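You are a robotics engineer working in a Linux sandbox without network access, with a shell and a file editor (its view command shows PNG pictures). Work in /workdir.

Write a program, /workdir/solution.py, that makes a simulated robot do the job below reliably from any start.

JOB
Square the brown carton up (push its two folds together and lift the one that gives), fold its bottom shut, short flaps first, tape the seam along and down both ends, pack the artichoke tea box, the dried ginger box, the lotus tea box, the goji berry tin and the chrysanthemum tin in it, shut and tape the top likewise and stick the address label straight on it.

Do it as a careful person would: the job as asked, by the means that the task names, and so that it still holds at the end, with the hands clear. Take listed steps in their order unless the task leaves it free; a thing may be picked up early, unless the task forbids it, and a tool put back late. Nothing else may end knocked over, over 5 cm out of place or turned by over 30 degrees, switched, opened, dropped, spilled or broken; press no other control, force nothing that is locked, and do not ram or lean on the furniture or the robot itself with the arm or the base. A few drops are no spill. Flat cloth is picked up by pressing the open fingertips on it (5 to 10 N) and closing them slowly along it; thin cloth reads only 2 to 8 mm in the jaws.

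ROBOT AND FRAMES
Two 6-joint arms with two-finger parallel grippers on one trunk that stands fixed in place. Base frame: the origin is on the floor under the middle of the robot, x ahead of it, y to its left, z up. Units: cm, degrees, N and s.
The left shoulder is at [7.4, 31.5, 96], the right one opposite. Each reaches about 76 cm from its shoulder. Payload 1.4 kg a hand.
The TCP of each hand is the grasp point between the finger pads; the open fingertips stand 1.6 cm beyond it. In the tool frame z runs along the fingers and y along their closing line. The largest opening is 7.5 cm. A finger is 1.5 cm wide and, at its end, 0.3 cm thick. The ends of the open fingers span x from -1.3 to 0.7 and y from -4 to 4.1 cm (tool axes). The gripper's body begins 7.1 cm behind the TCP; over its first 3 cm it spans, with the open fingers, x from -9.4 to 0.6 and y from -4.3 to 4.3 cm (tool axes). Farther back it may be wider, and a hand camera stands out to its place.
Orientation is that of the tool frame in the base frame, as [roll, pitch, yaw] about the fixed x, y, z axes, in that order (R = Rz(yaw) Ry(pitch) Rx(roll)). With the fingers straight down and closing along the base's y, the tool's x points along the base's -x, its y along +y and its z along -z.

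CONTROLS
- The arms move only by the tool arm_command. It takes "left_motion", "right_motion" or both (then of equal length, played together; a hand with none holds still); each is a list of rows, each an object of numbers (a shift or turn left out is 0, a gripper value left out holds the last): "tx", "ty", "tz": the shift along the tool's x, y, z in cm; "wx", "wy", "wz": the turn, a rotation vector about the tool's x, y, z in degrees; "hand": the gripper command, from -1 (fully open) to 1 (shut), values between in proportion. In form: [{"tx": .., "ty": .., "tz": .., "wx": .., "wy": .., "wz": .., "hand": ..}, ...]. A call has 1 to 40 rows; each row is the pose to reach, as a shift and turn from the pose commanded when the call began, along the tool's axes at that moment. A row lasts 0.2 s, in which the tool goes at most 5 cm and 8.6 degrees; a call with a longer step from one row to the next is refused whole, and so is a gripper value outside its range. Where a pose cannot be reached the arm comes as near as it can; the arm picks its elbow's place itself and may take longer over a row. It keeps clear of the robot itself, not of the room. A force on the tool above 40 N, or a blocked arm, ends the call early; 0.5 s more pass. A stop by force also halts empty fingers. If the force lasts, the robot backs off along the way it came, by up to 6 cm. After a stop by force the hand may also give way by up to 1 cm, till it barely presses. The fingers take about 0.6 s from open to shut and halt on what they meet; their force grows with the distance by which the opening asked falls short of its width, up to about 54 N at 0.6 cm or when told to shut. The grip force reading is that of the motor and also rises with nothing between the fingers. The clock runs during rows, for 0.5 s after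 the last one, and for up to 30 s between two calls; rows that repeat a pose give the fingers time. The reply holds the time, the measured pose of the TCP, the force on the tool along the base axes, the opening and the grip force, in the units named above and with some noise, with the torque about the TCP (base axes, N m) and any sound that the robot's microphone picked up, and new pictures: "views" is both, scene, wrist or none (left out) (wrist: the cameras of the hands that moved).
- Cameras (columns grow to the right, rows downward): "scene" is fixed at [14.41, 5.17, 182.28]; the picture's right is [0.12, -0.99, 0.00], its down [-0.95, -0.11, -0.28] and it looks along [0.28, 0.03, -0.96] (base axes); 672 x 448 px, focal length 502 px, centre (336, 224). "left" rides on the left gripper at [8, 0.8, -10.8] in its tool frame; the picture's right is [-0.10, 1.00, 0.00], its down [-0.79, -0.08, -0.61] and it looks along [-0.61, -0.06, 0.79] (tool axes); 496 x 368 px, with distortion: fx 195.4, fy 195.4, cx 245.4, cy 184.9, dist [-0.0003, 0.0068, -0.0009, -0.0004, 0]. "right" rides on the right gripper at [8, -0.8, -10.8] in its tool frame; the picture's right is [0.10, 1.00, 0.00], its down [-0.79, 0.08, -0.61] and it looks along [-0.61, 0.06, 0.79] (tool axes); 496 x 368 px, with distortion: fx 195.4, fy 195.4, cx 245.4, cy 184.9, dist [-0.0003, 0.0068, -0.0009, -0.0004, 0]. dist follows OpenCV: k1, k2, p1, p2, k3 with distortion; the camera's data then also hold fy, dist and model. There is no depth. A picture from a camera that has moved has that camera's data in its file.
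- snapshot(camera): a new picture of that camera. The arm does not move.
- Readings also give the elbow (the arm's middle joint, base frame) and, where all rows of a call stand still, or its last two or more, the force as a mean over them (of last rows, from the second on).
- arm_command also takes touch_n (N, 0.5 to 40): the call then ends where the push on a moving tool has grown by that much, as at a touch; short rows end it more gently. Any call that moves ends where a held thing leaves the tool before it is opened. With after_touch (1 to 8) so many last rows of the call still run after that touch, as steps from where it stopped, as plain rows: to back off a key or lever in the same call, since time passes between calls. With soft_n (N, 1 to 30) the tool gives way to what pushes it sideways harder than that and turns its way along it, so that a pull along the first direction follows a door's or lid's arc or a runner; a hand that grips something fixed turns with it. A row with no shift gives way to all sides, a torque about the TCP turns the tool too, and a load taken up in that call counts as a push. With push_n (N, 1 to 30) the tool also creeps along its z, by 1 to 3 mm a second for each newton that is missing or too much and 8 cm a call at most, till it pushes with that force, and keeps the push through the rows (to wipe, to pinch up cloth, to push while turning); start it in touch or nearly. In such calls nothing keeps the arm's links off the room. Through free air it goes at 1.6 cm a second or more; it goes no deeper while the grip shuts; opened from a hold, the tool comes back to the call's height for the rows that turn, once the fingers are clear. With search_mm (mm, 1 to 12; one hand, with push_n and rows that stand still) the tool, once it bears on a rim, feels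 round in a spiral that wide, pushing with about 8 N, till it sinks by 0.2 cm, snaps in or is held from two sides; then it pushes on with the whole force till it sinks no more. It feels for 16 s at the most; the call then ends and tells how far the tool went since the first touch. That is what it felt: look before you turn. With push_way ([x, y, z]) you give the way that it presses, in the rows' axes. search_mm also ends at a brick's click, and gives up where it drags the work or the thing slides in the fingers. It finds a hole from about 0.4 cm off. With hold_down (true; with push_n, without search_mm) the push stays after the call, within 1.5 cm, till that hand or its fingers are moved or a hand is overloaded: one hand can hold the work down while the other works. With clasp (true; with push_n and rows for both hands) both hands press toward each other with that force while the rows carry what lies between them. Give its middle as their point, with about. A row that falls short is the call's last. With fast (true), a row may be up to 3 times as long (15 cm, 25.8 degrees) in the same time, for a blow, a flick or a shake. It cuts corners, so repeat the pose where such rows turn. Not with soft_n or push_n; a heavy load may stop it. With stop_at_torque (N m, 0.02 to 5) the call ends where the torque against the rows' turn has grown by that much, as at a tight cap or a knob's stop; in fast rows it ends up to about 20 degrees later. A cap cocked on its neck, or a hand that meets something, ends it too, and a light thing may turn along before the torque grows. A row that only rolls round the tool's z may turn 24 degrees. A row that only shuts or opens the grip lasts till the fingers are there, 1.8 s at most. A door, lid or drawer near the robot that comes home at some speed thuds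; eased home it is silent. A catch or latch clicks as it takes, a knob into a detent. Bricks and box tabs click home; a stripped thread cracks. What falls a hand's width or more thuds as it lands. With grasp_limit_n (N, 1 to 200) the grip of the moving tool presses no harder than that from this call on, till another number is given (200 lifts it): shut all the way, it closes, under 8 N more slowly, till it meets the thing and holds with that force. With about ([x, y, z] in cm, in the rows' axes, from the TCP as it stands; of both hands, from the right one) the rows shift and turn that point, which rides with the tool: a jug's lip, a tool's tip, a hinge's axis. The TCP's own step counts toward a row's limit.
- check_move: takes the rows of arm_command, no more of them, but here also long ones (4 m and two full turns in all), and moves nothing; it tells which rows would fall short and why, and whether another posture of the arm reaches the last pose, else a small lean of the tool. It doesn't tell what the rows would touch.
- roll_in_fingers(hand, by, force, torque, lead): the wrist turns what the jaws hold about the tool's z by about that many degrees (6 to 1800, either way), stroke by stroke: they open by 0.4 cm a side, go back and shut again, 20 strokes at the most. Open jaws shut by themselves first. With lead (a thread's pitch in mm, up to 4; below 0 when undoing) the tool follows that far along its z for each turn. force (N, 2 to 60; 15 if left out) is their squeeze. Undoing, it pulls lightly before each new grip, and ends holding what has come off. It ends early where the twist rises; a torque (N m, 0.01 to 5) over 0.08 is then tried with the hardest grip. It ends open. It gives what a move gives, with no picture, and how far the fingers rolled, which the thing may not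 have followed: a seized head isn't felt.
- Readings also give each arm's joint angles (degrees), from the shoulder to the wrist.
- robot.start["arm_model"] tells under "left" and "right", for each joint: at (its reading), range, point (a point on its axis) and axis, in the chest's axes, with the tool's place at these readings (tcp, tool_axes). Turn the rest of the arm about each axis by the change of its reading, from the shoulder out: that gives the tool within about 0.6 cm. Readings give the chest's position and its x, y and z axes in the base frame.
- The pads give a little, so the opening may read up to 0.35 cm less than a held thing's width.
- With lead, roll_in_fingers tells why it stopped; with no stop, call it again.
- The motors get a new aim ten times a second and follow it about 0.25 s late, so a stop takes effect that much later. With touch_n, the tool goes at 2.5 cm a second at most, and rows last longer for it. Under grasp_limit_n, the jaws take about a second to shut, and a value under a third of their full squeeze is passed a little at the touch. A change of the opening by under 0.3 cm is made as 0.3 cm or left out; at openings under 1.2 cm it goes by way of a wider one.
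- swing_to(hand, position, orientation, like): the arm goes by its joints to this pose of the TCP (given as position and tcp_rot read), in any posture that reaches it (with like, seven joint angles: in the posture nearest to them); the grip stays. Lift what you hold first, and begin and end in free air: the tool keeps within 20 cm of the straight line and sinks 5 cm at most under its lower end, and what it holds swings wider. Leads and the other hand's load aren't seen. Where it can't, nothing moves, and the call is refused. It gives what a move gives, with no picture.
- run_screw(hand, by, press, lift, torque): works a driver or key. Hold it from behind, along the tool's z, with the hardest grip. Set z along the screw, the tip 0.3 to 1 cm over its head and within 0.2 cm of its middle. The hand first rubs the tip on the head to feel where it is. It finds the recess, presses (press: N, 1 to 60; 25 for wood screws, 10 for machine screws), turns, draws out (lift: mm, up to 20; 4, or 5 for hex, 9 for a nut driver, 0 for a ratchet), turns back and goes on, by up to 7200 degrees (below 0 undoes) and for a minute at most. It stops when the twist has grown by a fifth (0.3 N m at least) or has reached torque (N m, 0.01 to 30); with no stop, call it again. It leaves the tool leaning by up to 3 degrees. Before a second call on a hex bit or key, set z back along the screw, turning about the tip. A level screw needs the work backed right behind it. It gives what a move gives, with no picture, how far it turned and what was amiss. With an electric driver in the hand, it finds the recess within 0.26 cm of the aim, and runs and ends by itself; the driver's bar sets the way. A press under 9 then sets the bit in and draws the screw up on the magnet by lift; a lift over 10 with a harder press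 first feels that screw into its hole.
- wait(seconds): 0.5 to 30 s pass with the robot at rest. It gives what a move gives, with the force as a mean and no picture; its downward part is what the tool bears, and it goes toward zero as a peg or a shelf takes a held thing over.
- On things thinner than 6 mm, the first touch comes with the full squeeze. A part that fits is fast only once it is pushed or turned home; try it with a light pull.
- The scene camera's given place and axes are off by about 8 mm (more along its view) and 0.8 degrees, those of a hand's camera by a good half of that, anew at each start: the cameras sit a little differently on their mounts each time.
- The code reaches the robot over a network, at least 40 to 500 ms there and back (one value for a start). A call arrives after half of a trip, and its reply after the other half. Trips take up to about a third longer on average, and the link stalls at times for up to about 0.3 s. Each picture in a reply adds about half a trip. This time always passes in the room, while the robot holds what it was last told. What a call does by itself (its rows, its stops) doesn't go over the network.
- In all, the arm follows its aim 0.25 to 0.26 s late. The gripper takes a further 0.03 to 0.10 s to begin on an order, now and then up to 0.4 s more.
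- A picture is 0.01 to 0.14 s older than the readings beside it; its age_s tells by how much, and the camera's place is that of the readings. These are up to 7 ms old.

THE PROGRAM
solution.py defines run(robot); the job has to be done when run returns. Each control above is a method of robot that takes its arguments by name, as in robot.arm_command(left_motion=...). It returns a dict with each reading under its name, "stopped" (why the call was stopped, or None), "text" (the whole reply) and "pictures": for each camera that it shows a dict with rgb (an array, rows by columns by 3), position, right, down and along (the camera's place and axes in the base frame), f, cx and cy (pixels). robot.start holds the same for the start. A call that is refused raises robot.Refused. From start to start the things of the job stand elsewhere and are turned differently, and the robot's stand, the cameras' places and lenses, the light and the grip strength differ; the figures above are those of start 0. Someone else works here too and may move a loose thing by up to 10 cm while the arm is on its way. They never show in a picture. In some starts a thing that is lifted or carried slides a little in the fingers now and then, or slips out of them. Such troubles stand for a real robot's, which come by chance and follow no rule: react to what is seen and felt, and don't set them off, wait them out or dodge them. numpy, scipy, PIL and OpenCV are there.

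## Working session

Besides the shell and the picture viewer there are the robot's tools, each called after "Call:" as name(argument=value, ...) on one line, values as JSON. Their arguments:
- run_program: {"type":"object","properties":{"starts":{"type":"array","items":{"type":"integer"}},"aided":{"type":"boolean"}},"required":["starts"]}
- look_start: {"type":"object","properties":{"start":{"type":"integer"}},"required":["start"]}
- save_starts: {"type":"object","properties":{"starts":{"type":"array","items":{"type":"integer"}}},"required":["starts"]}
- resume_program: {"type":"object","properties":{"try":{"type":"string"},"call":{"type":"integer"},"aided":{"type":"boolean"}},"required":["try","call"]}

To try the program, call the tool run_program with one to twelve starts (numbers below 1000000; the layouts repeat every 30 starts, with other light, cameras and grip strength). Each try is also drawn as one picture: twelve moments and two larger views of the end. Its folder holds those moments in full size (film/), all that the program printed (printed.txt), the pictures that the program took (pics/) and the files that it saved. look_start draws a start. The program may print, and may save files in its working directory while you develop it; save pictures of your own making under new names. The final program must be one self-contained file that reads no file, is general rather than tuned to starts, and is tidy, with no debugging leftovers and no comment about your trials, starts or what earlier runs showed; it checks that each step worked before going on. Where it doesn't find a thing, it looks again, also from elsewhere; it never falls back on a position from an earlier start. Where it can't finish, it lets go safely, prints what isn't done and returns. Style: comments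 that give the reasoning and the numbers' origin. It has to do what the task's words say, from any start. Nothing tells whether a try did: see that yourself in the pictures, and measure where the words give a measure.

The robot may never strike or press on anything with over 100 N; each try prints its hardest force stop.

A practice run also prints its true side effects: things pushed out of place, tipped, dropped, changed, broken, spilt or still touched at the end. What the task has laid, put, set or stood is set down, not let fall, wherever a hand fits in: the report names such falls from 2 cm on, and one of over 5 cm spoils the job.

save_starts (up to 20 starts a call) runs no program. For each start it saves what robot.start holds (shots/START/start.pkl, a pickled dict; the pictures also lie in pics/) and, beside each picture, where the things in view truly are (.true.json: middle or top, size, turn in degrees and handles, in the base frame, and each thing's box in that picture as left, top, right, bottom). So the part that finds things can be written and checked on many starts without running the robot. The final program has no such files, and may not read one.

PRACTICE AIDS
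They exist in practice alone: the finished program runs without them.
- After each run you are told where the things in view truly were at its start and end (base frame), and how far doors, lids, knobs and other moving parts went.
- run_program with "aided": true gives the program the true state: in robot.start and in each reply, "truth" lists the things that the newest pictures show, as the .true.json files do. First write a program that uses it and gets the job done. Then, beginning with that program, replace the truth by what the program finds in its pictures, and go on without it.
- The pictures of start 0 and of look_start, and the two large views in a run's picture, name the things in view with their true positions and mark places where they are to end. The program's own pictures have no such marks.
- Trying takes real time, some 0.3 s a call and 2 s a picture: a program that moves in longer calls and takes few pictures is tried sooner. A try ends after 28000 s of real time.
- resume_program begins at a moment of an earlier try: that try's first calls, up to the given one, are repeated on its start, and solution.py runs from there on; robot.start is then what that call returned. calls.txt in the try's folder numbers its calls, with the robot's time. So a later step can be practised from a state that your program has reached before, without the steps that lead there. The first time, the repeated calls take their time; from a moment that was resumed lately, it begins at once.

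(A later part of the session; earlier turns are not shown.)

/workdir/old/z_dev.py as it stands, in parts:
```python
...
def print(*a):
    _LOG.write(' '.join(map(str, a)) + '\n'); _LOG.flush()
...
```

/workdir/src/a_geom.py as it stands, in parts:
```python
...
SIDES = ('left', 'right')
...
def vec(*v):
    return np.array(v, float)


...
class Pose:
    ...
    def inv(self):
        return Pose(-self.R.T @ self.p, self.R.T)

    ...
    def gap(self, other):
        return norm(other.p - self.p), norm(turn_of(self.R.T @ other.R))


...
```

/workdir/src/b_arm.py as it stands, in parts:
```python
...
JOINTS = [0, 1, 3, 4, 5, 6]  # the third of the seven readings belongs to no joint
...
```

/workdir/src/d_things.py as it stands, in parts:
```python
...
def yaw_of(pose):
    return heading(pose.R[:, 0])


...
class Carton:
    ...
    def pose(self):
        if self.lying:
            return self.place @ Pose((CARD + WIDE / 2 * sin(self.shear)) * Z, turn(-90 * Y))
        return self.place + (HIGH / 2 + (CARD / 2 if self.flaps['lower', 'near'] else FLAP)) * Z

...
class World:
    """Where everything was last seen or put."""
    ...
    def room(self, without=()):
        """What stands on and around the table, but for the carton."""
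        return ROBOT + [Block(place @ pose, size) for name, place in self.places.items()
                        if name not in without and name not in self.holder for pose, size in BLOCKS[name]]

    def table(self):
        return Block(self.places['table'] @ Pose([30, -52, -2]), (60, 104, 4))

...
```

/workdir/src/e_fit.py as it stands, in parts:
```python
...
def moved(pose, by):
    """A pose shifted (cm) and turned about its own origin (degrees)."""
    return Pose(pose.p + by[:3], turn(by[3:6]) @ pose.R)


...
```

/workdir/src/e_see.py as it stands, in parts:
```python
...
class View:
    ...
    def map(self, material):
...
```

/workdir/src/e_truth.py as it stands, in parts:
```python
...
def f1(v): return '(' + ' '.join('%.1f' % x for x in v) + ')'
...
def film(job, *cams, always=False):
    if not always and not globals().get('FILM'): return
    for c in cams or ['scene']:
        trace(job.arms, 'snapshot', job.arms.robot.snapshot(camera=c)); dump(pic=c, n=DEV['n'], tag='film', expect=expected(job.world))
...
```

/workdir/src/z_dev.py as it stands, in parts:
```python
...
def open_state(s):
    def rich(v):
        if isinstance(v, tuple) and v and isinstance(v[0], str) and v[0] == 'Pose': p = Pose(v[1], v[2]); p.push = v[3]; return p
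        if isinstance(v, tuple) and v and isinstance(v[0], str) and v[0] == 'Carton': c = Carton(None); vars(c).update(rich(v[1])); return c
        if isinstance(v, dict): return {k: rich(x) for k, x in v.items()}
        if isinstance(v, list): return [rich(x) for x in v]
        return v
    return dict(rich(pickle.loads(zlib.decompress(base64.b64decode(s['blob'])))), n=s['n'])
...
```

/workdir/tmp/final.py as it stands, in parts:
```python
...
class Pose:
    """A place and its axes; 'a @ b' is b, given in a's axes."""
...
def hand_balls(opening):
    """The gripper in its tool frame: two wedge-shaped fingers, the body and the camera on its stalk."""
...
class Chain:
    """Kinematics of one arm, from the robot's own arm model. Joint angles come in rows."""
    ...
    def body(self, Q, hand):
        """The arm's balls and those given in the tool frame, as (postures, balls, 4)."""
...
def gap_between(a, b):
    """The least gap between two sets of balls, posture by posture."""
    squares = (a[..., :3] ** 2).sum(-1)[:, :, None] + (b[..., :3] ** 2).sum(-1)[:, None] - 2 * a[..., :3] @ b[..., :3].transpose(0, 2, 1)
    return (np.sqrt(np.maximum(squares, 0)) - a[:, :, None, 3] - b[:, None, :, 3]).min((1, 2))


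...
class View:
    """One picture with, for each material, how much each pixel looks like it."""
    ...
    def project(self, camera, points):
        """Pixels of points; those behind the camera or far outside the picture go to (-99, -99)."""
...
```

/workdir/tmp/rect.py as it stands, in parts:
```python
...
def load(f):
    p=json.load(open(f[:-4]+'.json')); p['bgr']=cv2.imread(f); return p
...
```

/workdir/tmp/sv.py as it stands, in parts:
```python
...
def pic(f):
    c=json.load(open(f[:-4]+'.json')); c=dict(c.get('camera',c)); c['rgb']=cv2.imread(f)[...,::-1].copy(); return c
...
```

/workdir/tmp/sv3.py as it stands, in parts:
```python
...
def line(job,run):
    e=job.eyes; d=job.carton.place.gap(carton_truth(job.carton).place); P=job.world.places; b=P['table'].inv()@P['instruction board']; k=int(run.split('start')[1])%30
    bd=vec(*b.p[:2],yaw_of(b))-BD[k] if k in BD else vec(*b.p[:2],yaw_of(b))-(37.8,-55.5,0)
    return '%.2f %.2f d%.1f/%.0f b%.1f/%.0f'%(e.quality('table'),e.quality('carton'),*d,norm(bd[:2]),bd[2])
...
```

```bash
cd /workdir; sed -n '/def ease_to_tape/,/def tape/p;' src/g_job.py | head -5; grep -n "def " src/g_job.py | sed -n 30,80p; sed -n '/tape/,$p' src/f_poses.py | sed -n 1,110p; ls runs/072_start727/film runs/072_start727 | head -40
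```

```text
320:    def drag_way(self, start, goal):
329:    def push_folds(self, force):
335:        def both(left, right, shear, push, down=0):
338:        def beside(left, right, *ups):
342:        def tips_at():
345:        def back_off():
379:    def overbend(self, floor, left, right):
386:        def leaning(shear, onward, inward):
404:    def ease_to_work(self, places, upright):
429:    def stand_bottom_up(self):
432:    def stand_upright(self):
435:    def stand_up(self, upright):
465:    def way_up(self, start, end, reach):
468:        def ease(places):
482:    def ease_to_lay(self, start, ends):
492:    def lay_down(self):
516:    def flap(self, wall):
519:    def fold_shut(self):
526:    def pinch(self, side, wall):
533:    def roll(self, side, wall, angle, force=0):
542:    def lag(self, side):
546:    def over_short(self, wall):
549:    def let_short_go(self, wall, rim, angle):
553:    def crease(self, wall):
564:    def true_up(self):
582:    def trued(self, wall):
587:    def fold_short_flaps(self):
615:    def fold_long_flaps(self):
655:    def turn_down(self, wall, force):
664:    def press_home(self, wall, force):
681:    def way_to_gun(self):
690:    def take_gun(self):
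701:    def with_gun(self, y, z, lean, onward=0, down=0, x=0):
706:    def gun_aloft(self, y, lean, up=4):
709:    def roller(self):
712:    def bring_gun(self, opening=None, **goals):
722:    def tape(self):
739:    def check_flaps(self):
746:    def too_low(self):
750:    def press_seam(self):
756:    def tack(self):
778:    def run_gun(self, stations, raised=0):
783:    def brace(self, before, stretch):
788:    def lay_strip(self):
804:    def check_tape(self):
822:    def pack_next(self):
832:    def way_to(self, name, pitch):
849:    def ease_to_reach(self, name, ways, opening):
854:    def way_to_hook(self, name):
862:    def draw_nearer(self, name):
873:    def in_carton(self, name):
    """The gun with its roller over the seam (rim axes); it lays tape toward +y, and the handle leans that way.
    Once level it also rolls a little, which keeps the hand off the table and the wrist off its stop."""
    along = -Z * cos(lean) - Y * sin(lean)
    return Pose([x, y, z], turn(7 * (lean >= 90) * Y) @ np.column_stack([along, np.cross(-X, along), -X]))


TOP, END = CARD / 2 + ROLLER_R, LONG / 2 + CARD + ROLLER_R  # the roller's middle on the top and on an end wall
TAIL = -5.5  # how far the tape goes down each end, as on the instruction board
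# The roller's way as (x, y, z, lean, push along y, push down, speed). So soft an arm cannot press round a corner, so the
# roller takes both in the air. It leans over the right corner as far as its side plate allows and lies level for the left end.
# The tape takes only within 1.2 cm of the seam's line, and the push on the left end bends the arm sideways by 0.9: hence x.
TAPE_RIGHT = [(0.3, -LONG / 2, TOP + 2.5, 12, 0, 0, 16), (0.3, -END - 2, TOP + 1.5, 8, 0, 0, 10), (0.3, -END - 2, TAIL + 1, 8, 0, 0, 12),
              (0.3, -END, TAIL + 1, 8, 0, 0, 3), (0.3, -END, TAIL + 1, 8, 5.5, 0, 4), (0.3, -END, -0.8, 8, 5.5, 0, 4),
              (0.3, 0.6 - END, TOP + 1.2, 8, 0, 0, 5), (0.3, -10.4, TOP + 1, 10, 0, 0, 6), (0.3, -10, TOP, 10, 0, 6, 5)]
TAPE_TOP = [(0.2, -5, TOP, 12, 1, 6, 5), (0.1, 2, TOP, 22, 1, 6, 6), (0, 5, TOP, 36, 1, 6, 8), (0, 8, TOP, 52, 0.5, 6, 8)]
TAPE_LEFT = [(0.2, 9, TOP, 68, 0, 5, 8), (0.4, 10, TOP, 78, 0, 0, 8), (0.8, END + 1.2, TOP, 90, 0, 0, 8), (0.9, END + 1.2, -1.6, 94, 0, 0, 8),
             (0.9, END, -1.6, 94, -6.5, 0, 5), (0.9, END, TAIL + 0.4, 92, -6.5, 1.5, 4), (0.9, END, TAIL + 0.2, 92, -6.5, 1.5, 0.5),
             (0.9, END + 2, TAIL + 0.7, 90, 0, 0, 8), (0, END + 3, 7, 45, 0, 0, 16)]
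SIDESTEPS = (0, 0.7, -0.7)  # if the tape has not taken, the next strip runs a little to one side, then to the other


def aloft(hand):
    """Held level, the gun bends the wrist by 8 degrees, and at the end of a call the robot may take
    that for a blocked arm. So in free air the hand dips (rim axes), which shortens the gun's lever by a third."""
    return Pose(hand.p - [6, 0, 3], turn(35 * Y) @ hand.R)


CLASPS = dict(left=(1, 38, 25, 45), right=(-1, 40, 60, 120))


def clasping(side, force=0, off=0):
    """A fingertip against an end wall, seen from the point midway between the hands. The rest
    of the hand stays beyond the wall's plane, so that the carton can turn past it."""
    sign, lean, swing, spin = CLASPS[side]
    back = vec(-cos(swing), 0, sin(swing))
    R = frame(-sign * Y * sin(lean) - back * cos(lean), np.cross(back, Y)) @ turn(spin * Z)
    return tips(sign * (LONG / 2 + CARD + 0.3 + off) * Y, R, -sign * force * Y)


# The clasp lies this far from the far wall and over the table: level with the carton's centre of
# gravity and 4.5 cm on this side of it, so that the lifted carton tips away by its own weight.
CLASP_BACK, CLASP_UP = 12.4, 11.6


def laying_down(start, end):
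    """The point between the hands while they lift the standing carton, tip it and let it down on its far wall."""
    first = start @ Pose([WIDE / 2 + CARD - CLASP_BACK, 0, CLASP_UP])
    foot = end @ Pose(-(HIGH / 2 + FLAP) * X)
    arc = [foot @ Pose(turn(tilt * Y) @ vec(-CLASP_BACK, 0, CLASP_UP) + up * Z, turn(hands * Y))
           for tilt, hands, up in ((35, 42, 2.4), (45, 44, 0.6), (55, 44, 0), (67, 44, 0), (79, 44, 0), (90, 44, 0))]
    middle = first.toward(arc[0], 0.4)
    return [first, first + 1.5 * Z, middle + (arc[0].p[2] - 1.5 - middle.p[2]) * Z] + arc


FLOOR = 1.5 * CARD - HIGH  # of the upright carton, below its rim
# Places in the carton as (x, y, pitch), in two rows. The hand is 20 cm long in a 22 cm opening,
# so it reaches the ends pitched, with its camera toward the middle.
SLOTS = {'box': [(3.5, 6, 35), (3.5, -6, 35), (-3.5, 6.4, 35)], 'tin': [(-3.5, -0.3, 0), (-3.5, -7.2, 37)]}
GRIP_UP = 0.8  # the TCP over the middle of a thing
PAD = 0.6  # the middle of an upright finger's pad lies this far beside the TCP
OVER_FLAPS = HIGH + FLAP + 1


def packing(slot, up=0):
    """The hand comes down in the middle. Below, it leans so that its outer finger runs along the wall
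    and the wrist's motor keeps off the far flap."""
    x, y, pitch = slot
    share = np.interp(up, [5, 11], [1, 0])
    lean = share * (16 if x > 0 else -8) + np.interp(up, [11, OVER_FLAPS], [0, 14])
    return Pose([share * x, y, FLOOR + BOX[2] / 2 + GRIP_UP + 0.3 + up], turn(-lean * Y) @ tool(90 * np.sign(y), pitch))


DRAWN = 11  # how far a thing that is out of reach is drawn nearer


def hooking(pitch, spin, nearer=0, up=0):
    """The shut fingers slant across a thing's far edge, in axes at its middle that point away from
    the robot. Pulled by that edge it is also pressed down a little, so that it does not tip."""
    return tips((BOX[1] / 2 + 2 - nearer, 0, BOX[2] / 2 - 1 + up), tool(0, pitch, 0, spin))


# The right hand's ways to pinch the label, in the label's axes, the most level first. It overhangs the feeder's peel plate by 2.4 cm.
PINCHED = 1.5
LABEL_GRIPS = [tip_at(vec(PINCHED - LABEL[0] / 2, 0, 0.2), tool(yaw, pitch, 0, 90)) for pitch in (66, 58, 50) for yaw in (0, 12, -12, 24, -24)]
LABEL_PLACE = Pose([3.1, 0, CARD / 2], turn(90 * Z))  # beside the seam and along it (rim axes), as on the instruction board


def tilted(grip, pitch):
    """The same grip with the fingers turned to another pitch about the pinch."""
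    pinch = Pose((PINCHED - LABEL[0] / 2) * X)
    return pinch @ Pose(R=turn((math.degrees(math.acos(-grip.R[2, 2])) - pitch) * Y)) @ pinch.inv() @ grip


def labelling(grip, up):
    """The hand that holds the label's near end so far over its place, while the far end lies there."""
    free = LABEL[0] - PINCHED
    # Pinched askew, the label hangs a quarter as much askew. From 24 degrees the finger turns it back as it draws out.
    twist = np.interp(heading(grip.R[:, 2]), (-12, 12, 24), (-3, 3, 0))
    return LABEL_PLACE @ Pose(R=turn(-twist * Z)) @ (tilted(grip, 64) + (free - math.sqrt(free ** 2 - min(up, 4) ** 2), 0, 0.5 + up))


DABS = [(3, 0), (0, 0), (-4.3, 0), (-4.3, 2.4), (0, 2.4), (4.3, 2.4), (4.3, -2.4), (0, -2.4), (-4.3, -2.4)]  # from the middle outward


def smoothing(along, across, up=0, force=0):
    """The shut left hand on the label."""
    return tips(LABEL_PLACE @ vec(along, across, 0.3 + up), tool(0, 30, -12), -force * Z)
runs/072_start727:
calls.txt
dat.jsonl
film
film.png
log.txt
pics
printed.txt
solution.py

runs/072_start727/film:
00_0s.png
01_87s.png
02_242s.png
03_359s.png
04_449s.png
05_494s.png
06_598s.png
07_671s.png
08_712s.png
09_722s.png
10_768s.png
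11_779s.png
```

```bash
cd /workdir; cat > tmp/lean.py <<'P'
import sys
A=sys.argv[1:]; sys.argv=sys.argv[:1]
exec(open('/workdir/tmp/sv2.py').read())
run=A[0]; D=[json.loads(l) for l in open('/workdir/runs/%s/dat.jsonl'%run)]
for n in map(int,A[1:]):
    st=open_state([d for d in D if 'step' in d and d['state']['n']<=n][-1]['state']); r=[d for d in D if d.get('n')==n and 'r' in d][0]['r']
    start=dict(st['arms']['reply'],**st['model']); K={s:Chain(start,s) for s in SIDES}; w=World(); vars(w).update(st['world'])
    Q={s:np.array(r[s+'_joint angles'])[JOINTS]+st['arms']['fault'][s] for s in SIDES}
    B={s:K[s].body(Q[s][None],hand_balls(r[s+'_width'])) for s in SIDES}
    print(n,'Q',Q['left'].round(0),'tcp',f1(K['left'].pose(Q['left']).p),'fault',st['arms']['fault']['left'].round(1)); print(B['left'][0,:14].round(1))
    for b in w.room(without=['tape gun'])+[w.table()]: 
        g=[b.gap(B['left'][:,i:i+1])[0] for i in range(B['left'].shape[1])]
        if min(g[4:])<4: print(f1(b.half*2),f1(b.pose.p),'gap %.1f ball %d'%(min(g[4:]),4+np.argmin(g[4:])),np.round(g[4:14],1))
    print('arms',gap_between(B['left'],B['right']))
P
python3 tmp/lean.py 072_start727 453 454; grep -n "leant" runs/062_start457/log.txt; grep -E "^place|^== " runs/072_start727/log.txt runs/072_start667/log.txt runs/062_start457/log.txt | cut -c1-120 | grep -A1 -B1 place
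```

```text
453 Q [-24.  59. 116. -71.  32.  77.] tcp (53.1 33.4 81.2) fault [-0.6  0.1 -0.3  3.8 -0.6  0.1]
[[ 14.9  34.1 100.6   4.5]
 [ 19.4  36.1 103.5   4.5]
 [ 24.   38.2 106.5   4.5]
 [ 28.5  40.3 109.4   4.5]
 [ 33.3  42.4 106.8   4. ]
 [ 33.7  42.6 102.5   4. ]
 [ 34.2  42.8  98.2   4. ]
 [ 34.6  43.   93.9   4. ]
 [ 35.1  43.3  89.7   4. ]
 [ 35.5  43.5  85.4   4. ]
 [ 43.4  47.   89.3   3.6]
 [ 42.   46.4  83.5   3.6]
 [ 44.4  44.8  83.1   3.4]
 [ 46.9  43.1  82.7   3.4]]
(45.0 34.0 90.0) (69.1 67.8 80.0) gap 1.3 ball 10 [11.7 11.2 10.7 10.2  9.7  9.2  1.3  2.7  2.9  4.2]
(60.0 104.0 4.0) (49.3 -4.3 72.0) gap 2.7 ball 33 [28.8 24.5 20.2 15.9 11.7  7.4 11.7  5.9  5.7  5.3]
arms [32.18648684]
454 Q [-24.  54. 119. -65.  33.  75.] tcp (52.7 33.3 82.4) fault [-0.6  0.1 -0.3  3.8 -0.6  0.1]
[[ 14.5  33.8 101.2   4.5]
 [ 18.8  35.8 104.6   4.5]
 [ 23.1  37.7 108.    4.5]
 [ 27.4  39.7 111.4   4.5]
 [ 32.2  41.8 108.9   4. ]
 [ 32.8  42.1 104.7   4. ]
 [ 33.4  42.4 100.4   4. ]
 [ 34.   42.6  96.2   4. ]
 [ 34.6  42.9  91.9   4. ]
 [ 35.2  43.2  87.6   4. ]
 [ 43.3  46.8  91.    3.6]
 [ 41.6  46.1  85.4   3.6]
 [ 44.   44.5  84.8   3.4]
 [ 46.5  42.8  84.3   3.4]]
(45.0 34.0 90.0) (69.1 67.8 80.0) gap 1.5 ball 10 [12.9 12.3 11.6 11.  10.3  9.7  1.5  3.3  3.4  4.5]
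arms [31.70528482]
210:   >> 460  the left forearm leant on something, up to 7 N heard: rip, rip, snap, rip, snap
runs/072_start727/log.txt:== 1 squaring the carton: call 10, clock 10, cpu 3.3
runs/072_start727/log.txt:place (33.3 4.1 -0.8) ease 0.1
runs/072_start727/log.txt:place (33.8 4.3 0.8) ease 0.1
runs/072_start727/log.txt:place (41.7 0.3 6.5) ease 0.2
runs/072_start727/log.txt:== 2 standing it bottom up: call 91, clock 101, cpu 14.2
runs/072_start727/log.txt:place (40.8 1.7 -27.0) ease 1.3
runs/072_start727/log.txt:place (38.7 3.4 -28.0) ease 1.0
runs/072_start727/log.txt:== 3 folding the bottom shut: call 106, clock 122, cpu 16.6
--
runs/072_start727/log.txt:== 5 laying it on its side: call 218, clock 306, cpu 38.7
runs/072_start727/log.txt:place (44.5 -8.6 -18.9) ease 1.8
runs/072_start727/log.txt:== 6 standing it upright: call 230, clock 327, cpu 41.6
runs/072_start727/log.txt:place (36.9 4.6 -25.1) ease 1.0
runs/072_start727/log.txt:place (36.8 -4.9 -26.1) ease 1.0
runs/072_start727/log.txt:== 7 packing: call 245, clock 351, cpu 45.2
--
runs/072_start667/log.txt:== 1 squaring the carton: call 10, clock 11, cpu 3.5
runs/072_start667/log.txt:place (34.0 0.1 -1.6) ease -0.2
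runs/072_start667/log.txt:place (39.2 2.8 -12.6) ease 0.1
runs/072_start667/log.txt:place (40.7 3.2 -23.2) ease 0.0
runs/072_start667/log.txt:== 2 standing it bottom up: call 101, clock 121, cpu 16.8
runs/072_start667/log.txt:place (40.8 1.7 -27.0) ease 1.3
runs/072_start667/log.txt:place (38.1 2.4 -27.6) ease 1.0
runs/072_start667/log.txt:== 3 folding the bottom shut: call 116, clock 143, cpu 19.2
--
runs/072_start667/log.txt:== 5 laying it on its side: call 241, clock 362, cpu 51.6
runs/072_start667/log.txt:place (44.8 -10.5 -18.9) ease 2.0
runs/072_start667/log.txt:== 6 standing it upright: call 253, clock 385, cpu 54.4
runs/072_start667/log.txt:place (37.0 5.0 -24.7) ease 0.9
runs/072_start667/log.txt:place (34.4 -6.9 -14.9) ease 1.0
runs/072_start667/log.txt:== 7 packing: call 268, clock 410, cpu 57.3
--
runs/062_start457/log.txt:== 1 squaring the carton: call 6, clock 10, cpu 4.8
runs/062_start457/log.txt:place (33.5 3.3 -1.2) ease 0.2
runs/062_start457/log.txt:place (39.5 0.2 19.4) ease 0.2
runs/062_start457/log.txt:== 2 standing it bottom up: call 69, clock 89, cpu 19.4
runs/062_start457/log.txt:place (40.7 2.1 -27.7) ease 1.2
runs/062_start457/log.txt:place (38.3 3.3 -27.3) ease 1.0
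runs/062_start457/log.txt:== 3 folding the bottom shut: call 84, clock 112, cpu 23.2
--
runs/062_start457/log.txt:== 5 laying it on its side: call 222, clock 335, cpu 56.4
runs/062_start457/log.txt:place (45.0 -5.2 -16.1) ease 1.7
runs/062_start457/log.txt:== 6 standing it upright: call 234, clock 357, cpu 59.7
runs/062_start457/log.txt:place (37.6 5.4 -23.4) ease 1.0
runs/062_start457/log.txt:place (36.3 -0.5 -31.0) ease 1.0
runs/062_start457/log.txt:== 7 packing: call 249, clock 381, cpu 63.1
```

```bash
cd /workdir; sed -n '445,460p' runs/072_start727/calls.txt | cut -c1-100; sed -n '404,464p;681,721p' src/g_job.py; python3 - <<'P'
import cv2,numpy as np
a=cv2.imread('/workdir/runs/072_start727/film/07_671s.png'); print(a.shape)
b=cv2.imread('/workdir/runs/072_start727/film.png'); print(b.shape)
P
```

```text
445 637.8 s snapshot
446 637.9 s snapshot
447 638.0 s snapshot
448 641.6 s arm_command
449 650.2 s arm_command
450 653.6 s arm_command
451 659.4 s arm_command
452 662.9 s arm_command
453 669.9 s arm_command
454 671.2 s arm_command
455 671.3 s snapshot
456 672.6 s arm_command
457 674.6 s arm_command
458 675.3 s swing_to
459 679.4 s arm_command
460 681.3 s arm_command
    def ease_to_work(self, places, upright):
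        """For all that is done to the standing carton."""
        carton = Carton(Pose(), lying=False, shear=90)
        carton.flaps['lower', 'near'] = 90 * upright
        rim, shut, gun = carton.rim, hand_balls(0), np.vstack([hand_balls(2.2), np.c_[GUN_GRIP.inv() @ GUN_BALLS[:, :3], GUN_BALLS[:, 3]]])
        edge = rim.inv() @ Pose(-(WIDE / 2 + CARD) * X)
        over, ahead = hanging(rim.p[2])
        stood = [edge @ lifting(90, 87, along, reach=rim.p[2]) + X for along in (4.5, 9.5)] + [edge @ lifting(over, 87, reach=rim.p[2]) + (ahead, 0, 3)]
        taping = [(gun_over(*station[:4]) @ GUN_GRIP).pushing(GUN_WEIGHT * Z) for station in (*TAPE_RIGHT[1:3], *TAPE_LEFT[2:4], TAPE_LEFT[6], TAPE_LEFT[-2])]
        hands = [('left', shut, [folding_short('left', 0, off=5), holding_short(9.5), holding_long(), rolling('left', 40), rolling('right', 0, 4)]),
                 ('right', shut, [folding_short('right', 0, off=2), rolling('near', 0, 4), rolling('near', 60), rolling('far', 0, 4), rolling('far', 60),
                                  pressing('near'), pressing('far'), bracing('top', 3), bracing('left', 3)] + stood)]
        if upright:
            hands.append(('left', shut, [packing(slot, up) for slot in SLOTS['box'] + SLOTS['tin'] for up in (0, 5, OVER_FLAPS)]))
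        else:
            hands += [(s, shut, [rim.inv() @ laying_down(Pose(), Pose())[0] @ clasping(s, off=2)]) for s in SIDES]
        swept = np.vstack([carton.points(), beads((-10.5, -11, 3), (-10.5, 11, 3), 0, 5), beads((10, -11, 10), (10, 11, 10), 0, 5)])  # as it swings
        corners = [(-8.5, -4, 0), (0, -12, 0), (8.5, -12, 0)]  # the nearest corner may stand over the table's edge
        with_gun = self.ease_at(places, [('left', gun, [rim @ p for p in taping])], swept, without=['tape gun', *(GOODS if upright else ())])
        others = self.ease_at(places, [(s, b, [rim @ p for p in poses]) for s, b, poses in hands], swept, corners)
        # At the right end the arms come near each other. The robot judges that by their aims, and wants 4.7 cm between these balls.
        bodies = [self.arms.chain[s].body(self.arms.chain[s].solve(self.arms.aims(s, [place @ rim @ pose for place in places])), balls)
                  for s, balls, pose in (('left', shut, taping[1]), ('right', shut, bracing('right', 0, 10)))]
        return np.min([with_gun, others, gap_between(*bodies) - 4.7], axis=0)

    def stand_bottom_up(self):
        self.stand_up(False)

    def stand_upright(self):
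        self.stand_up(True)

    def stand_up(self, upright):
        """Lift the lying carton by its upper flap till it hangs, and set it down on its far end."""
        if not self.carton.lying:
            return
        if abs(self.carton.shear - 90) > 12:
            self.square()
        arms = self.arms
        place = self.site = self.best_place(lambda places: self.ease_to_work(places, upright), spot(42, 1, -37), (2, 2, 4))[0]
        beyond = HIGH / 2 + (CARD / 2 if upright else FLAP)
        reach = beyond + HIGH / 2
        self.approach(dict(right=5), left=REST['left'], right=self.carton.place @ Pose(beyond * X) @ lifting(0, 0, 10.5, 30, reach) + 2 * Z)
        self.maybe = [self.carton.copy(), self.carton.copy(place=place @ Pose(-(WIDE / 2 + beyond) * X)), self.carton.copy(place=place, lying=False)]
        start, end = self.carton.place @ Pose(beyond * X), place @ Pose(-(WIDE / 2 + CARD - 0.6) * X)
        arms.move(right=start @ lifting(0, 0, 4.3, 30, reach), speed=8)
        arms.move(right=start @ lifting(0, 15, 4.3, 30, reach), opening=dict(right=2), speed=8)
        arms.move(right=start @ lifting(0, 30, reach=reach), opening=dict(right=0), rest=3)
        show(self, 'pinch')  #D
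        if not 0.1 < arms.width('right') < 0.8:
            raise Trouble('the flap is not between the fingers')
        arms.try_move(right=self.way_up(start, end, reach), speed=10, spin=(40, 40, 40, 40, 20), rest=3)
        show(self, 'hang', 'red tape gun')  #D
        arms.try_move(right=[(end @ lifting(tilt, 87, reach=reach)).pushing(-1.5 * Z) for tilt in (73, 81, 90)], speed=8)
        show(self, 'down')  #D
        arms.try_move(right=end @ lifting(90, 87, reach=reach), opening=dict(right=2.5), rest=3)
        arms.move(right=end @ lifting(90, 87, 9.5, reach=reach), speed=10)
        self.carton.place, self.carton.lying = place, False
        self.see(others=self.maybe)
        if self.carton.lying:
            raise Trouble('the carton has not stood up')

    def way_to_gun(self):
        """If it lies close to something, the hand comes a little askew, which the gun follows as the fingers shut."""
        skews = np.array(list(itertools.product((0, -1, 1), repeat=3)))
        ways = [[Pose(GUN_GRIP.p + (0, 0.7 * aside, up), turn(14 * yaw * Z) @ turn(10 * lean * X) @ GUN_GRIP.R) for up in (9, 4.5, 0)]
                for aside, yaw, lean in skews]
        eases = self.ease_to_reach('tape gun', ways, 5)
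        note('grasp gun', skews[np.argmax(np.minimum(eases, 0.8) - 0.05 * abs(skews) @ (1, 1, 3))], 'ease %.1f, %.1f' % (eases[0], eases.max()))  #D
        return ways[int(np.argmax(np.minimum(eases, 0.8) - 0.05 * abs(skews) @ (1, 1, 3)))]

    def take_gun(self):
        arms = self.arms
        self.reach_for('tape gun', 'left', 5, self.way_to_gun)
        if abs(arms.grip('left', 0, grasp_limit_n=200) - GRIPPED['tape gun']) > 0.5:
            arms.grip('left', 5)
            raise Trouble('the tape gun is not between the fingers')
        self.hold('tape gun', 'left', GUN_GRIP, GUN_BALLS)
        arms.load['left'] = GUN_WEIGHT * Z, GUN_GRIP.inv() @ GUN_BALANCE
        self.eyes.doubt('left arm', (0, 0.7, 0.7, 0.7, 0.3, 0.3))  # the load bends the arm beyond what the motors feel
        arms.move(left=arms.goal['left'] + 9 * Z, speed=10)

    def with_gun(self, y, z, lean, onward=0, down=0, x=0):
        """The left hand's pose for a place of the roller, however the gun sits in the fingers."""
        gun, x = self.world.places['tape gun'], x + SIDESTEPS[self.bad_strips % len(SIDESTEPS)]
        return self.carton.rim @ (gun_over(x, y, z, lean) @ gun.inv()).pushing((0, onward, -down), gun.p)

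    def gun_aloft(self, y, lean, up=4):
        return self.carton.rim @ aloft(self.carton.rim.inv() @ self.with_gun(y, TOP + up, lean))

    def roller(self):
        return self.carton.rim.inv() @ self.eyes.place('tape gun').p

    def bring_gun(self, opening=None, **goals):
        was = self.world.places['tape gun']
        self.approach(opening, **goals)
        self.check_held('tape gun')
        found = self.eyes.look_at_held('tape gun', was)
        show_look(self, 'tape gun')  #D
        far, round_ = (self.world.places['tape gun'] @ GUN_GRIP).gap(Pose())
        if not found or far > 3 or round_ > 15:
            raise Trouble('the tape gun has slid in the fingers')

(400, 640, 3)
(1000, 1280, 3)
```

View /workdir/runs/072_start727/film.png

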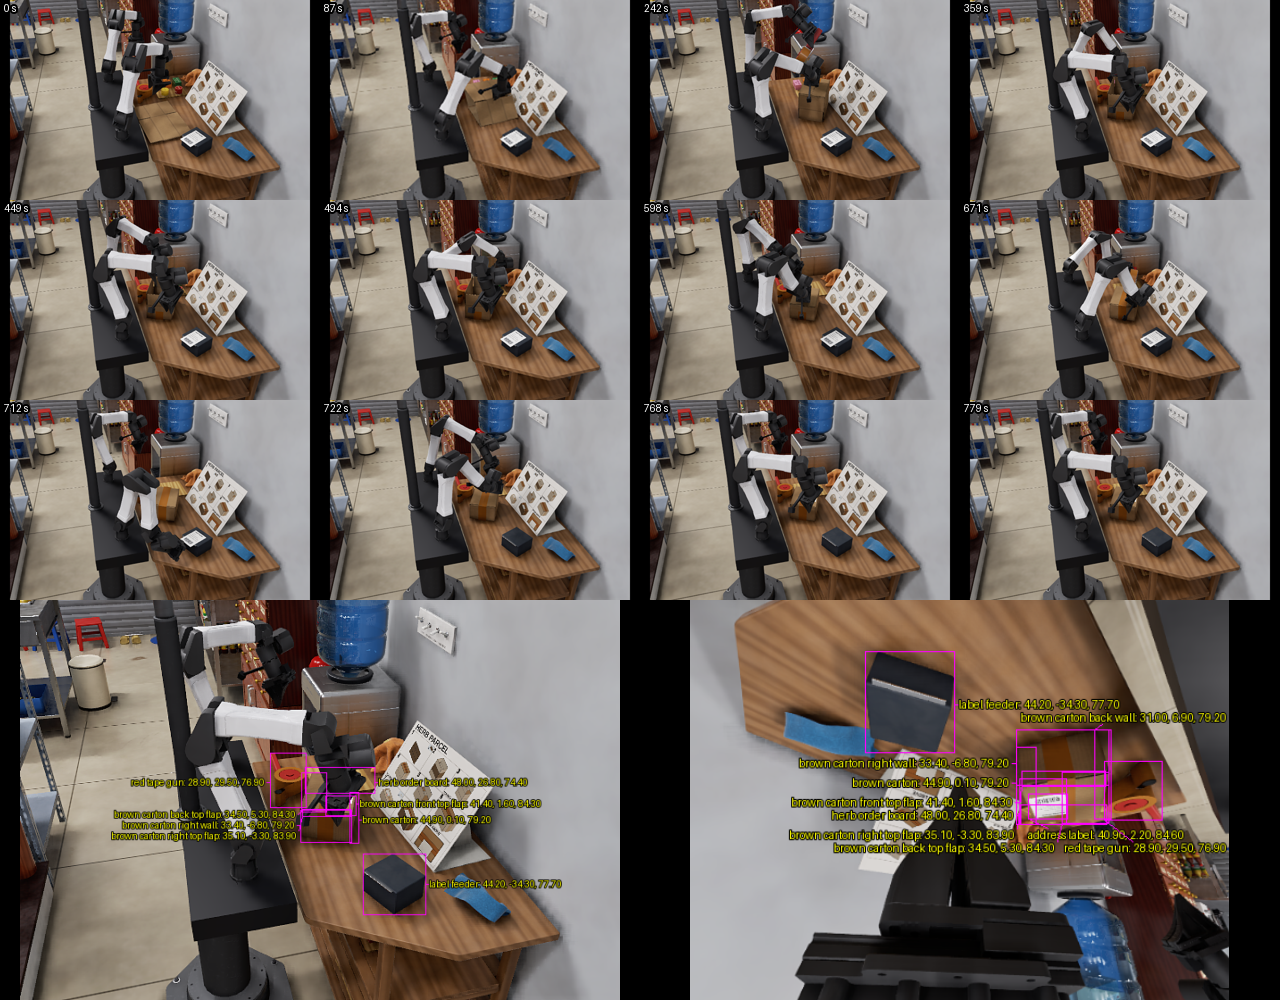

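```bash
cd /workdir; python3 - <<'P'
import json,glob,cv2,numpy as np
D=[json.loads(l) for l in open('runs/072_start727/dat.jsonl')]
F=[f for f in sorted(glob.glob('runs/072_start727/pics/*.png')) if not f.split('/')[-1].startswith('000_')]
for d,f in zip([d for d in D if 'pic' in d],F):
    if d['n']==455: print(f); a=cv2.imread(f)
b=cv2.imread('runs/072_start727/pics/000_scene.png')
c=cv2.imread('runs/072_start727/pics/000_left.png')
g=lambda a:(255*(a/255.)**.7).astype(np.uint8)
cv2.imwrite('tmp/a.png',np.hstack([cv2.resize(g(a[30:250,220:440]),(660,660),interpolation=cv2.INTER_CUBIC),cv2.resize(g(c),(890,660))]))
names={}
for f in glob.glob('shots/*/pics/000_*.true.json'):
    for t in json.load(open(f))['things']: names.setdefault(t['name'],(f,t))
print(list(names))
for k,(f,t) in names.items():
    if 'cooler' in k: print(f,t)
P
```

```text
runs/072_start727/pics/478_scene.png
['brown carton', 'artichoke tea box', 'brown carton inside', 'dried ginger box', 'lotus tea box', 'goji berry tin', 'chrysanthemum tin', 'address label', 'brown carton right bottom flap', 'label feeder', 'brown carton right wall', 'brown carton back bottom flap', 'water cooler cool paddle', 'red tape gun', 'brown carton back wall', 'brown carton back top flap', 'brown carton front bottom flap', 'brown carton left bottom flap', 'brown carton left wall', 'brown carton left top flap', 'brown carton front top flap', 'herb order board', 'blue napkin', 'water cooler cold paddle']
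shots/602/pics/000_scene.true.json {'name': 'water cooler cool paddle', 'centre': [59.3, 59.5, 80.1], 'handles': [[59.1, 59.5, 78.7]], 'moves': 'turns', 'axis': [0.0, -1.0, 0.0], 'pivot': [59.6, 59.5, 83.6], 'now': -0.0, 'shut_open': [0.0, 22.0]}
shots/23/pics/000_scene.true.json {'name': 'water cooler cold paddle', 'centre': [59.4, 70.5, 80.1], 'handles': [[59.1, 70.5, 78.7]], 'moves': 'turns', 'axis': [0.0, -1.0, 0.0], 'pivot': [59.6, 70.5, 83.6], 'now': -0.0, 'shut_open': [0.0, 22.0]}
```

View /workdir/tmp/a.png

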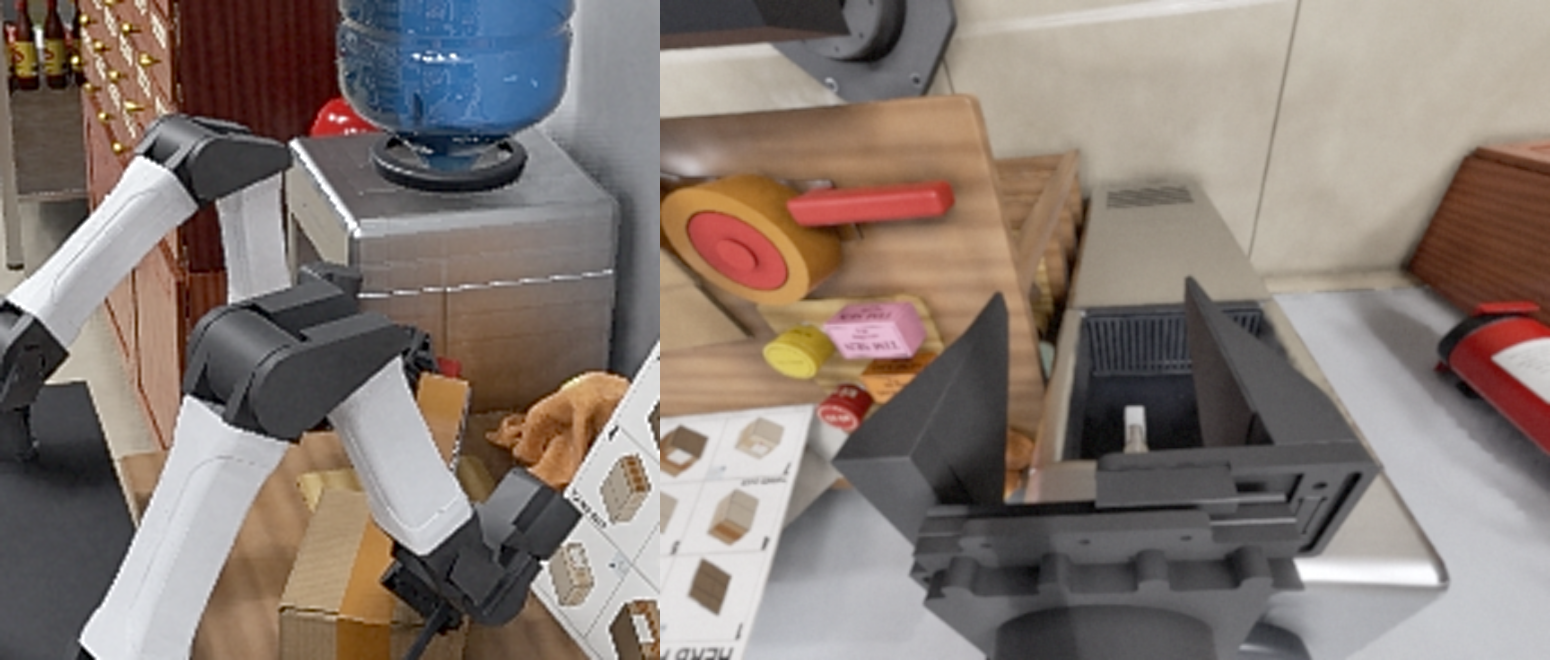

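```bash
cd /workdir; cat > tmp/lean2.py <<'P'
import sys
A=sys.argv[1:]; sys.argv=sys.argv[:1]
exec(open('/workdir/tmp/sv2.py').read())
def draw(run,n,box,k=4):
    D=[json.loads(l) for l in open('/workdir/runs/%s/dat.jsonl'%run)]
    F=[f for f in sorted(glob.glob('/workdir/runs/%s/pics/*.png'%run)) if not f.split('/')[-1].startswith('000_')]
    d,f=min([(d,f) for d,f in zip([d for d in D if 'pic' in d],F) if d['pic']=='scene'],key=lambda t:abs(t[0]['n']-n)); n=d['n']
    st=open_state([d for d in D if 'step' in d and (d['state']['n']<=n or d['step']==1)][-1]['state']); r=[d for d in D if d.get('n')==n and 'r' in d][0]['r']
    start=dict(st['arms']['reply'],**st['model']); K={s:Chain(start,s) for s in SIDES}; w=World(); vars(w).update(st['world'])
    v=View('scene',pic(f)); cam=v.read@moved(Pose(),st['eyes']['skew']['scene'])
    img=cv2.resize((255*(cv2.imread(f)/255.)**.7).astype(np.uint8),None,fx=k,fy=k,interpolation=cv2.INTER_CUBIC)
    px=lambda p:tuple(((v.project(cam,np.array([p],float))[0]+.5)*k).astype(int).tolist())
    T=w.places['table']; print('table',T.p,yaw_of(T))
    for (x,y),col in (((29.5,3),(0,255,0)),((27.5,3),(0,0,255))): cv2.line(img,px(T@vec(x,y,0)),px(T@vec(x,y,26)),col,1)
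    cv2.line(img,px(T@vec(29.5,3,26)),px(T@vec(60,3,26)),(0,255,0),1); cv2.line(img,px(T@vec(29.5,3,26)),px(T@vec(29.5,33,26)),(0,255,0),1)
    for s in SIDES:
        q=np.array(r[s+'_joint angles'])[JOINTS]+st['arms']['fault'][s]
        for b in K[s].body(q[None],hand_balls(r[s+'_width']))[0,9:14]: cv2.circle(img,px(b[:3]),int(k*b[3]*pic(f)['f']/(cam.inv()@b[:3])[2]),(0,255,255),1)
    return img[box[1]*k:box[3]*k,box[0]*k:box[2]*k]
if A: cv2.imwrite('/workdir/tmp/a.png',np.hstack([draw(*eval(a)) for a in A]))
P
python3 tmp/lean2.py "('072_start727',455,(270,60,430,260))" "('072_start633',449,(200,0,520,200))"
```

```text
table [19.12198263 47.61879856 74.        ] 0.19625855987614202Traceback (most recent call last):
  File "/workdir/tmp/lean2.py", line 20, in <module>
    if A: cv2.imwrite('/workdir/tmp/a.png',np.hstack([draw(*eval(a)) for a in A]))
                                                      ~~~~^^^^^^^^^^
  File "/workdir/tmp/lean2.py", line 17, in draw
    q=np.array(r[s+'_joint angles'])[JOINTS]+st['arms']['fault'][s]
               ~^^^^^^^^^^^^^^^^^^^
KeyError: 'left_joint angles'
```

View /workdir/tmp/a.png

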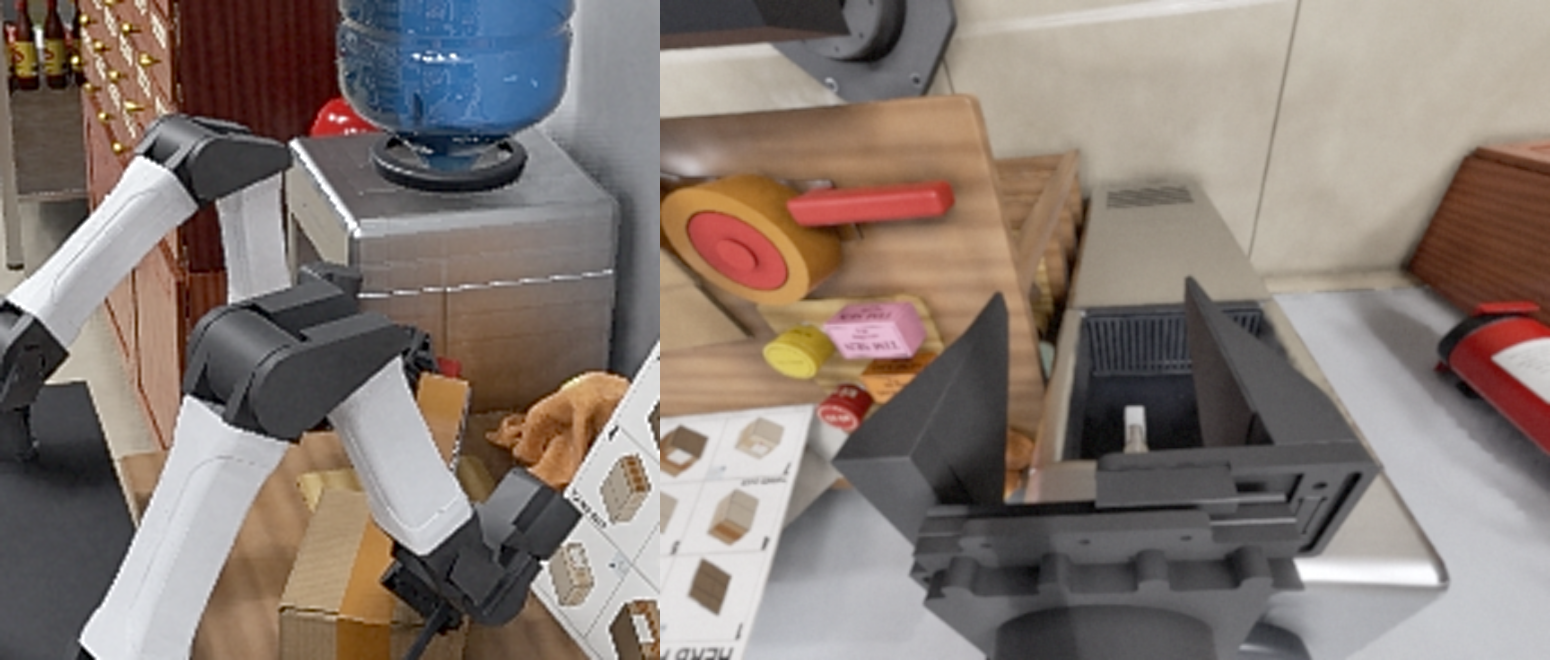

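```bash
cd /workdir; sed -i "s/r=\[d for d in D if d.get('n')==n and 'r' in d\]\[0\]\['r'\]/r=[d for d in D if 'r' in d and d['n']<=n and 'left_joint angles' in d['r']][-1]['r']/" tmp/lean2.py; python3 tmp/lean2.py "('072_start727',455,(270,60,430,260))" "('072_start625',500,(160,0,420,200))"
```

```text
table [19.12198263 47.61879856 74.        ] 0.19625855987614202
table [31.92503052 46.47187122 74.        ] -1.7777111858116221
```

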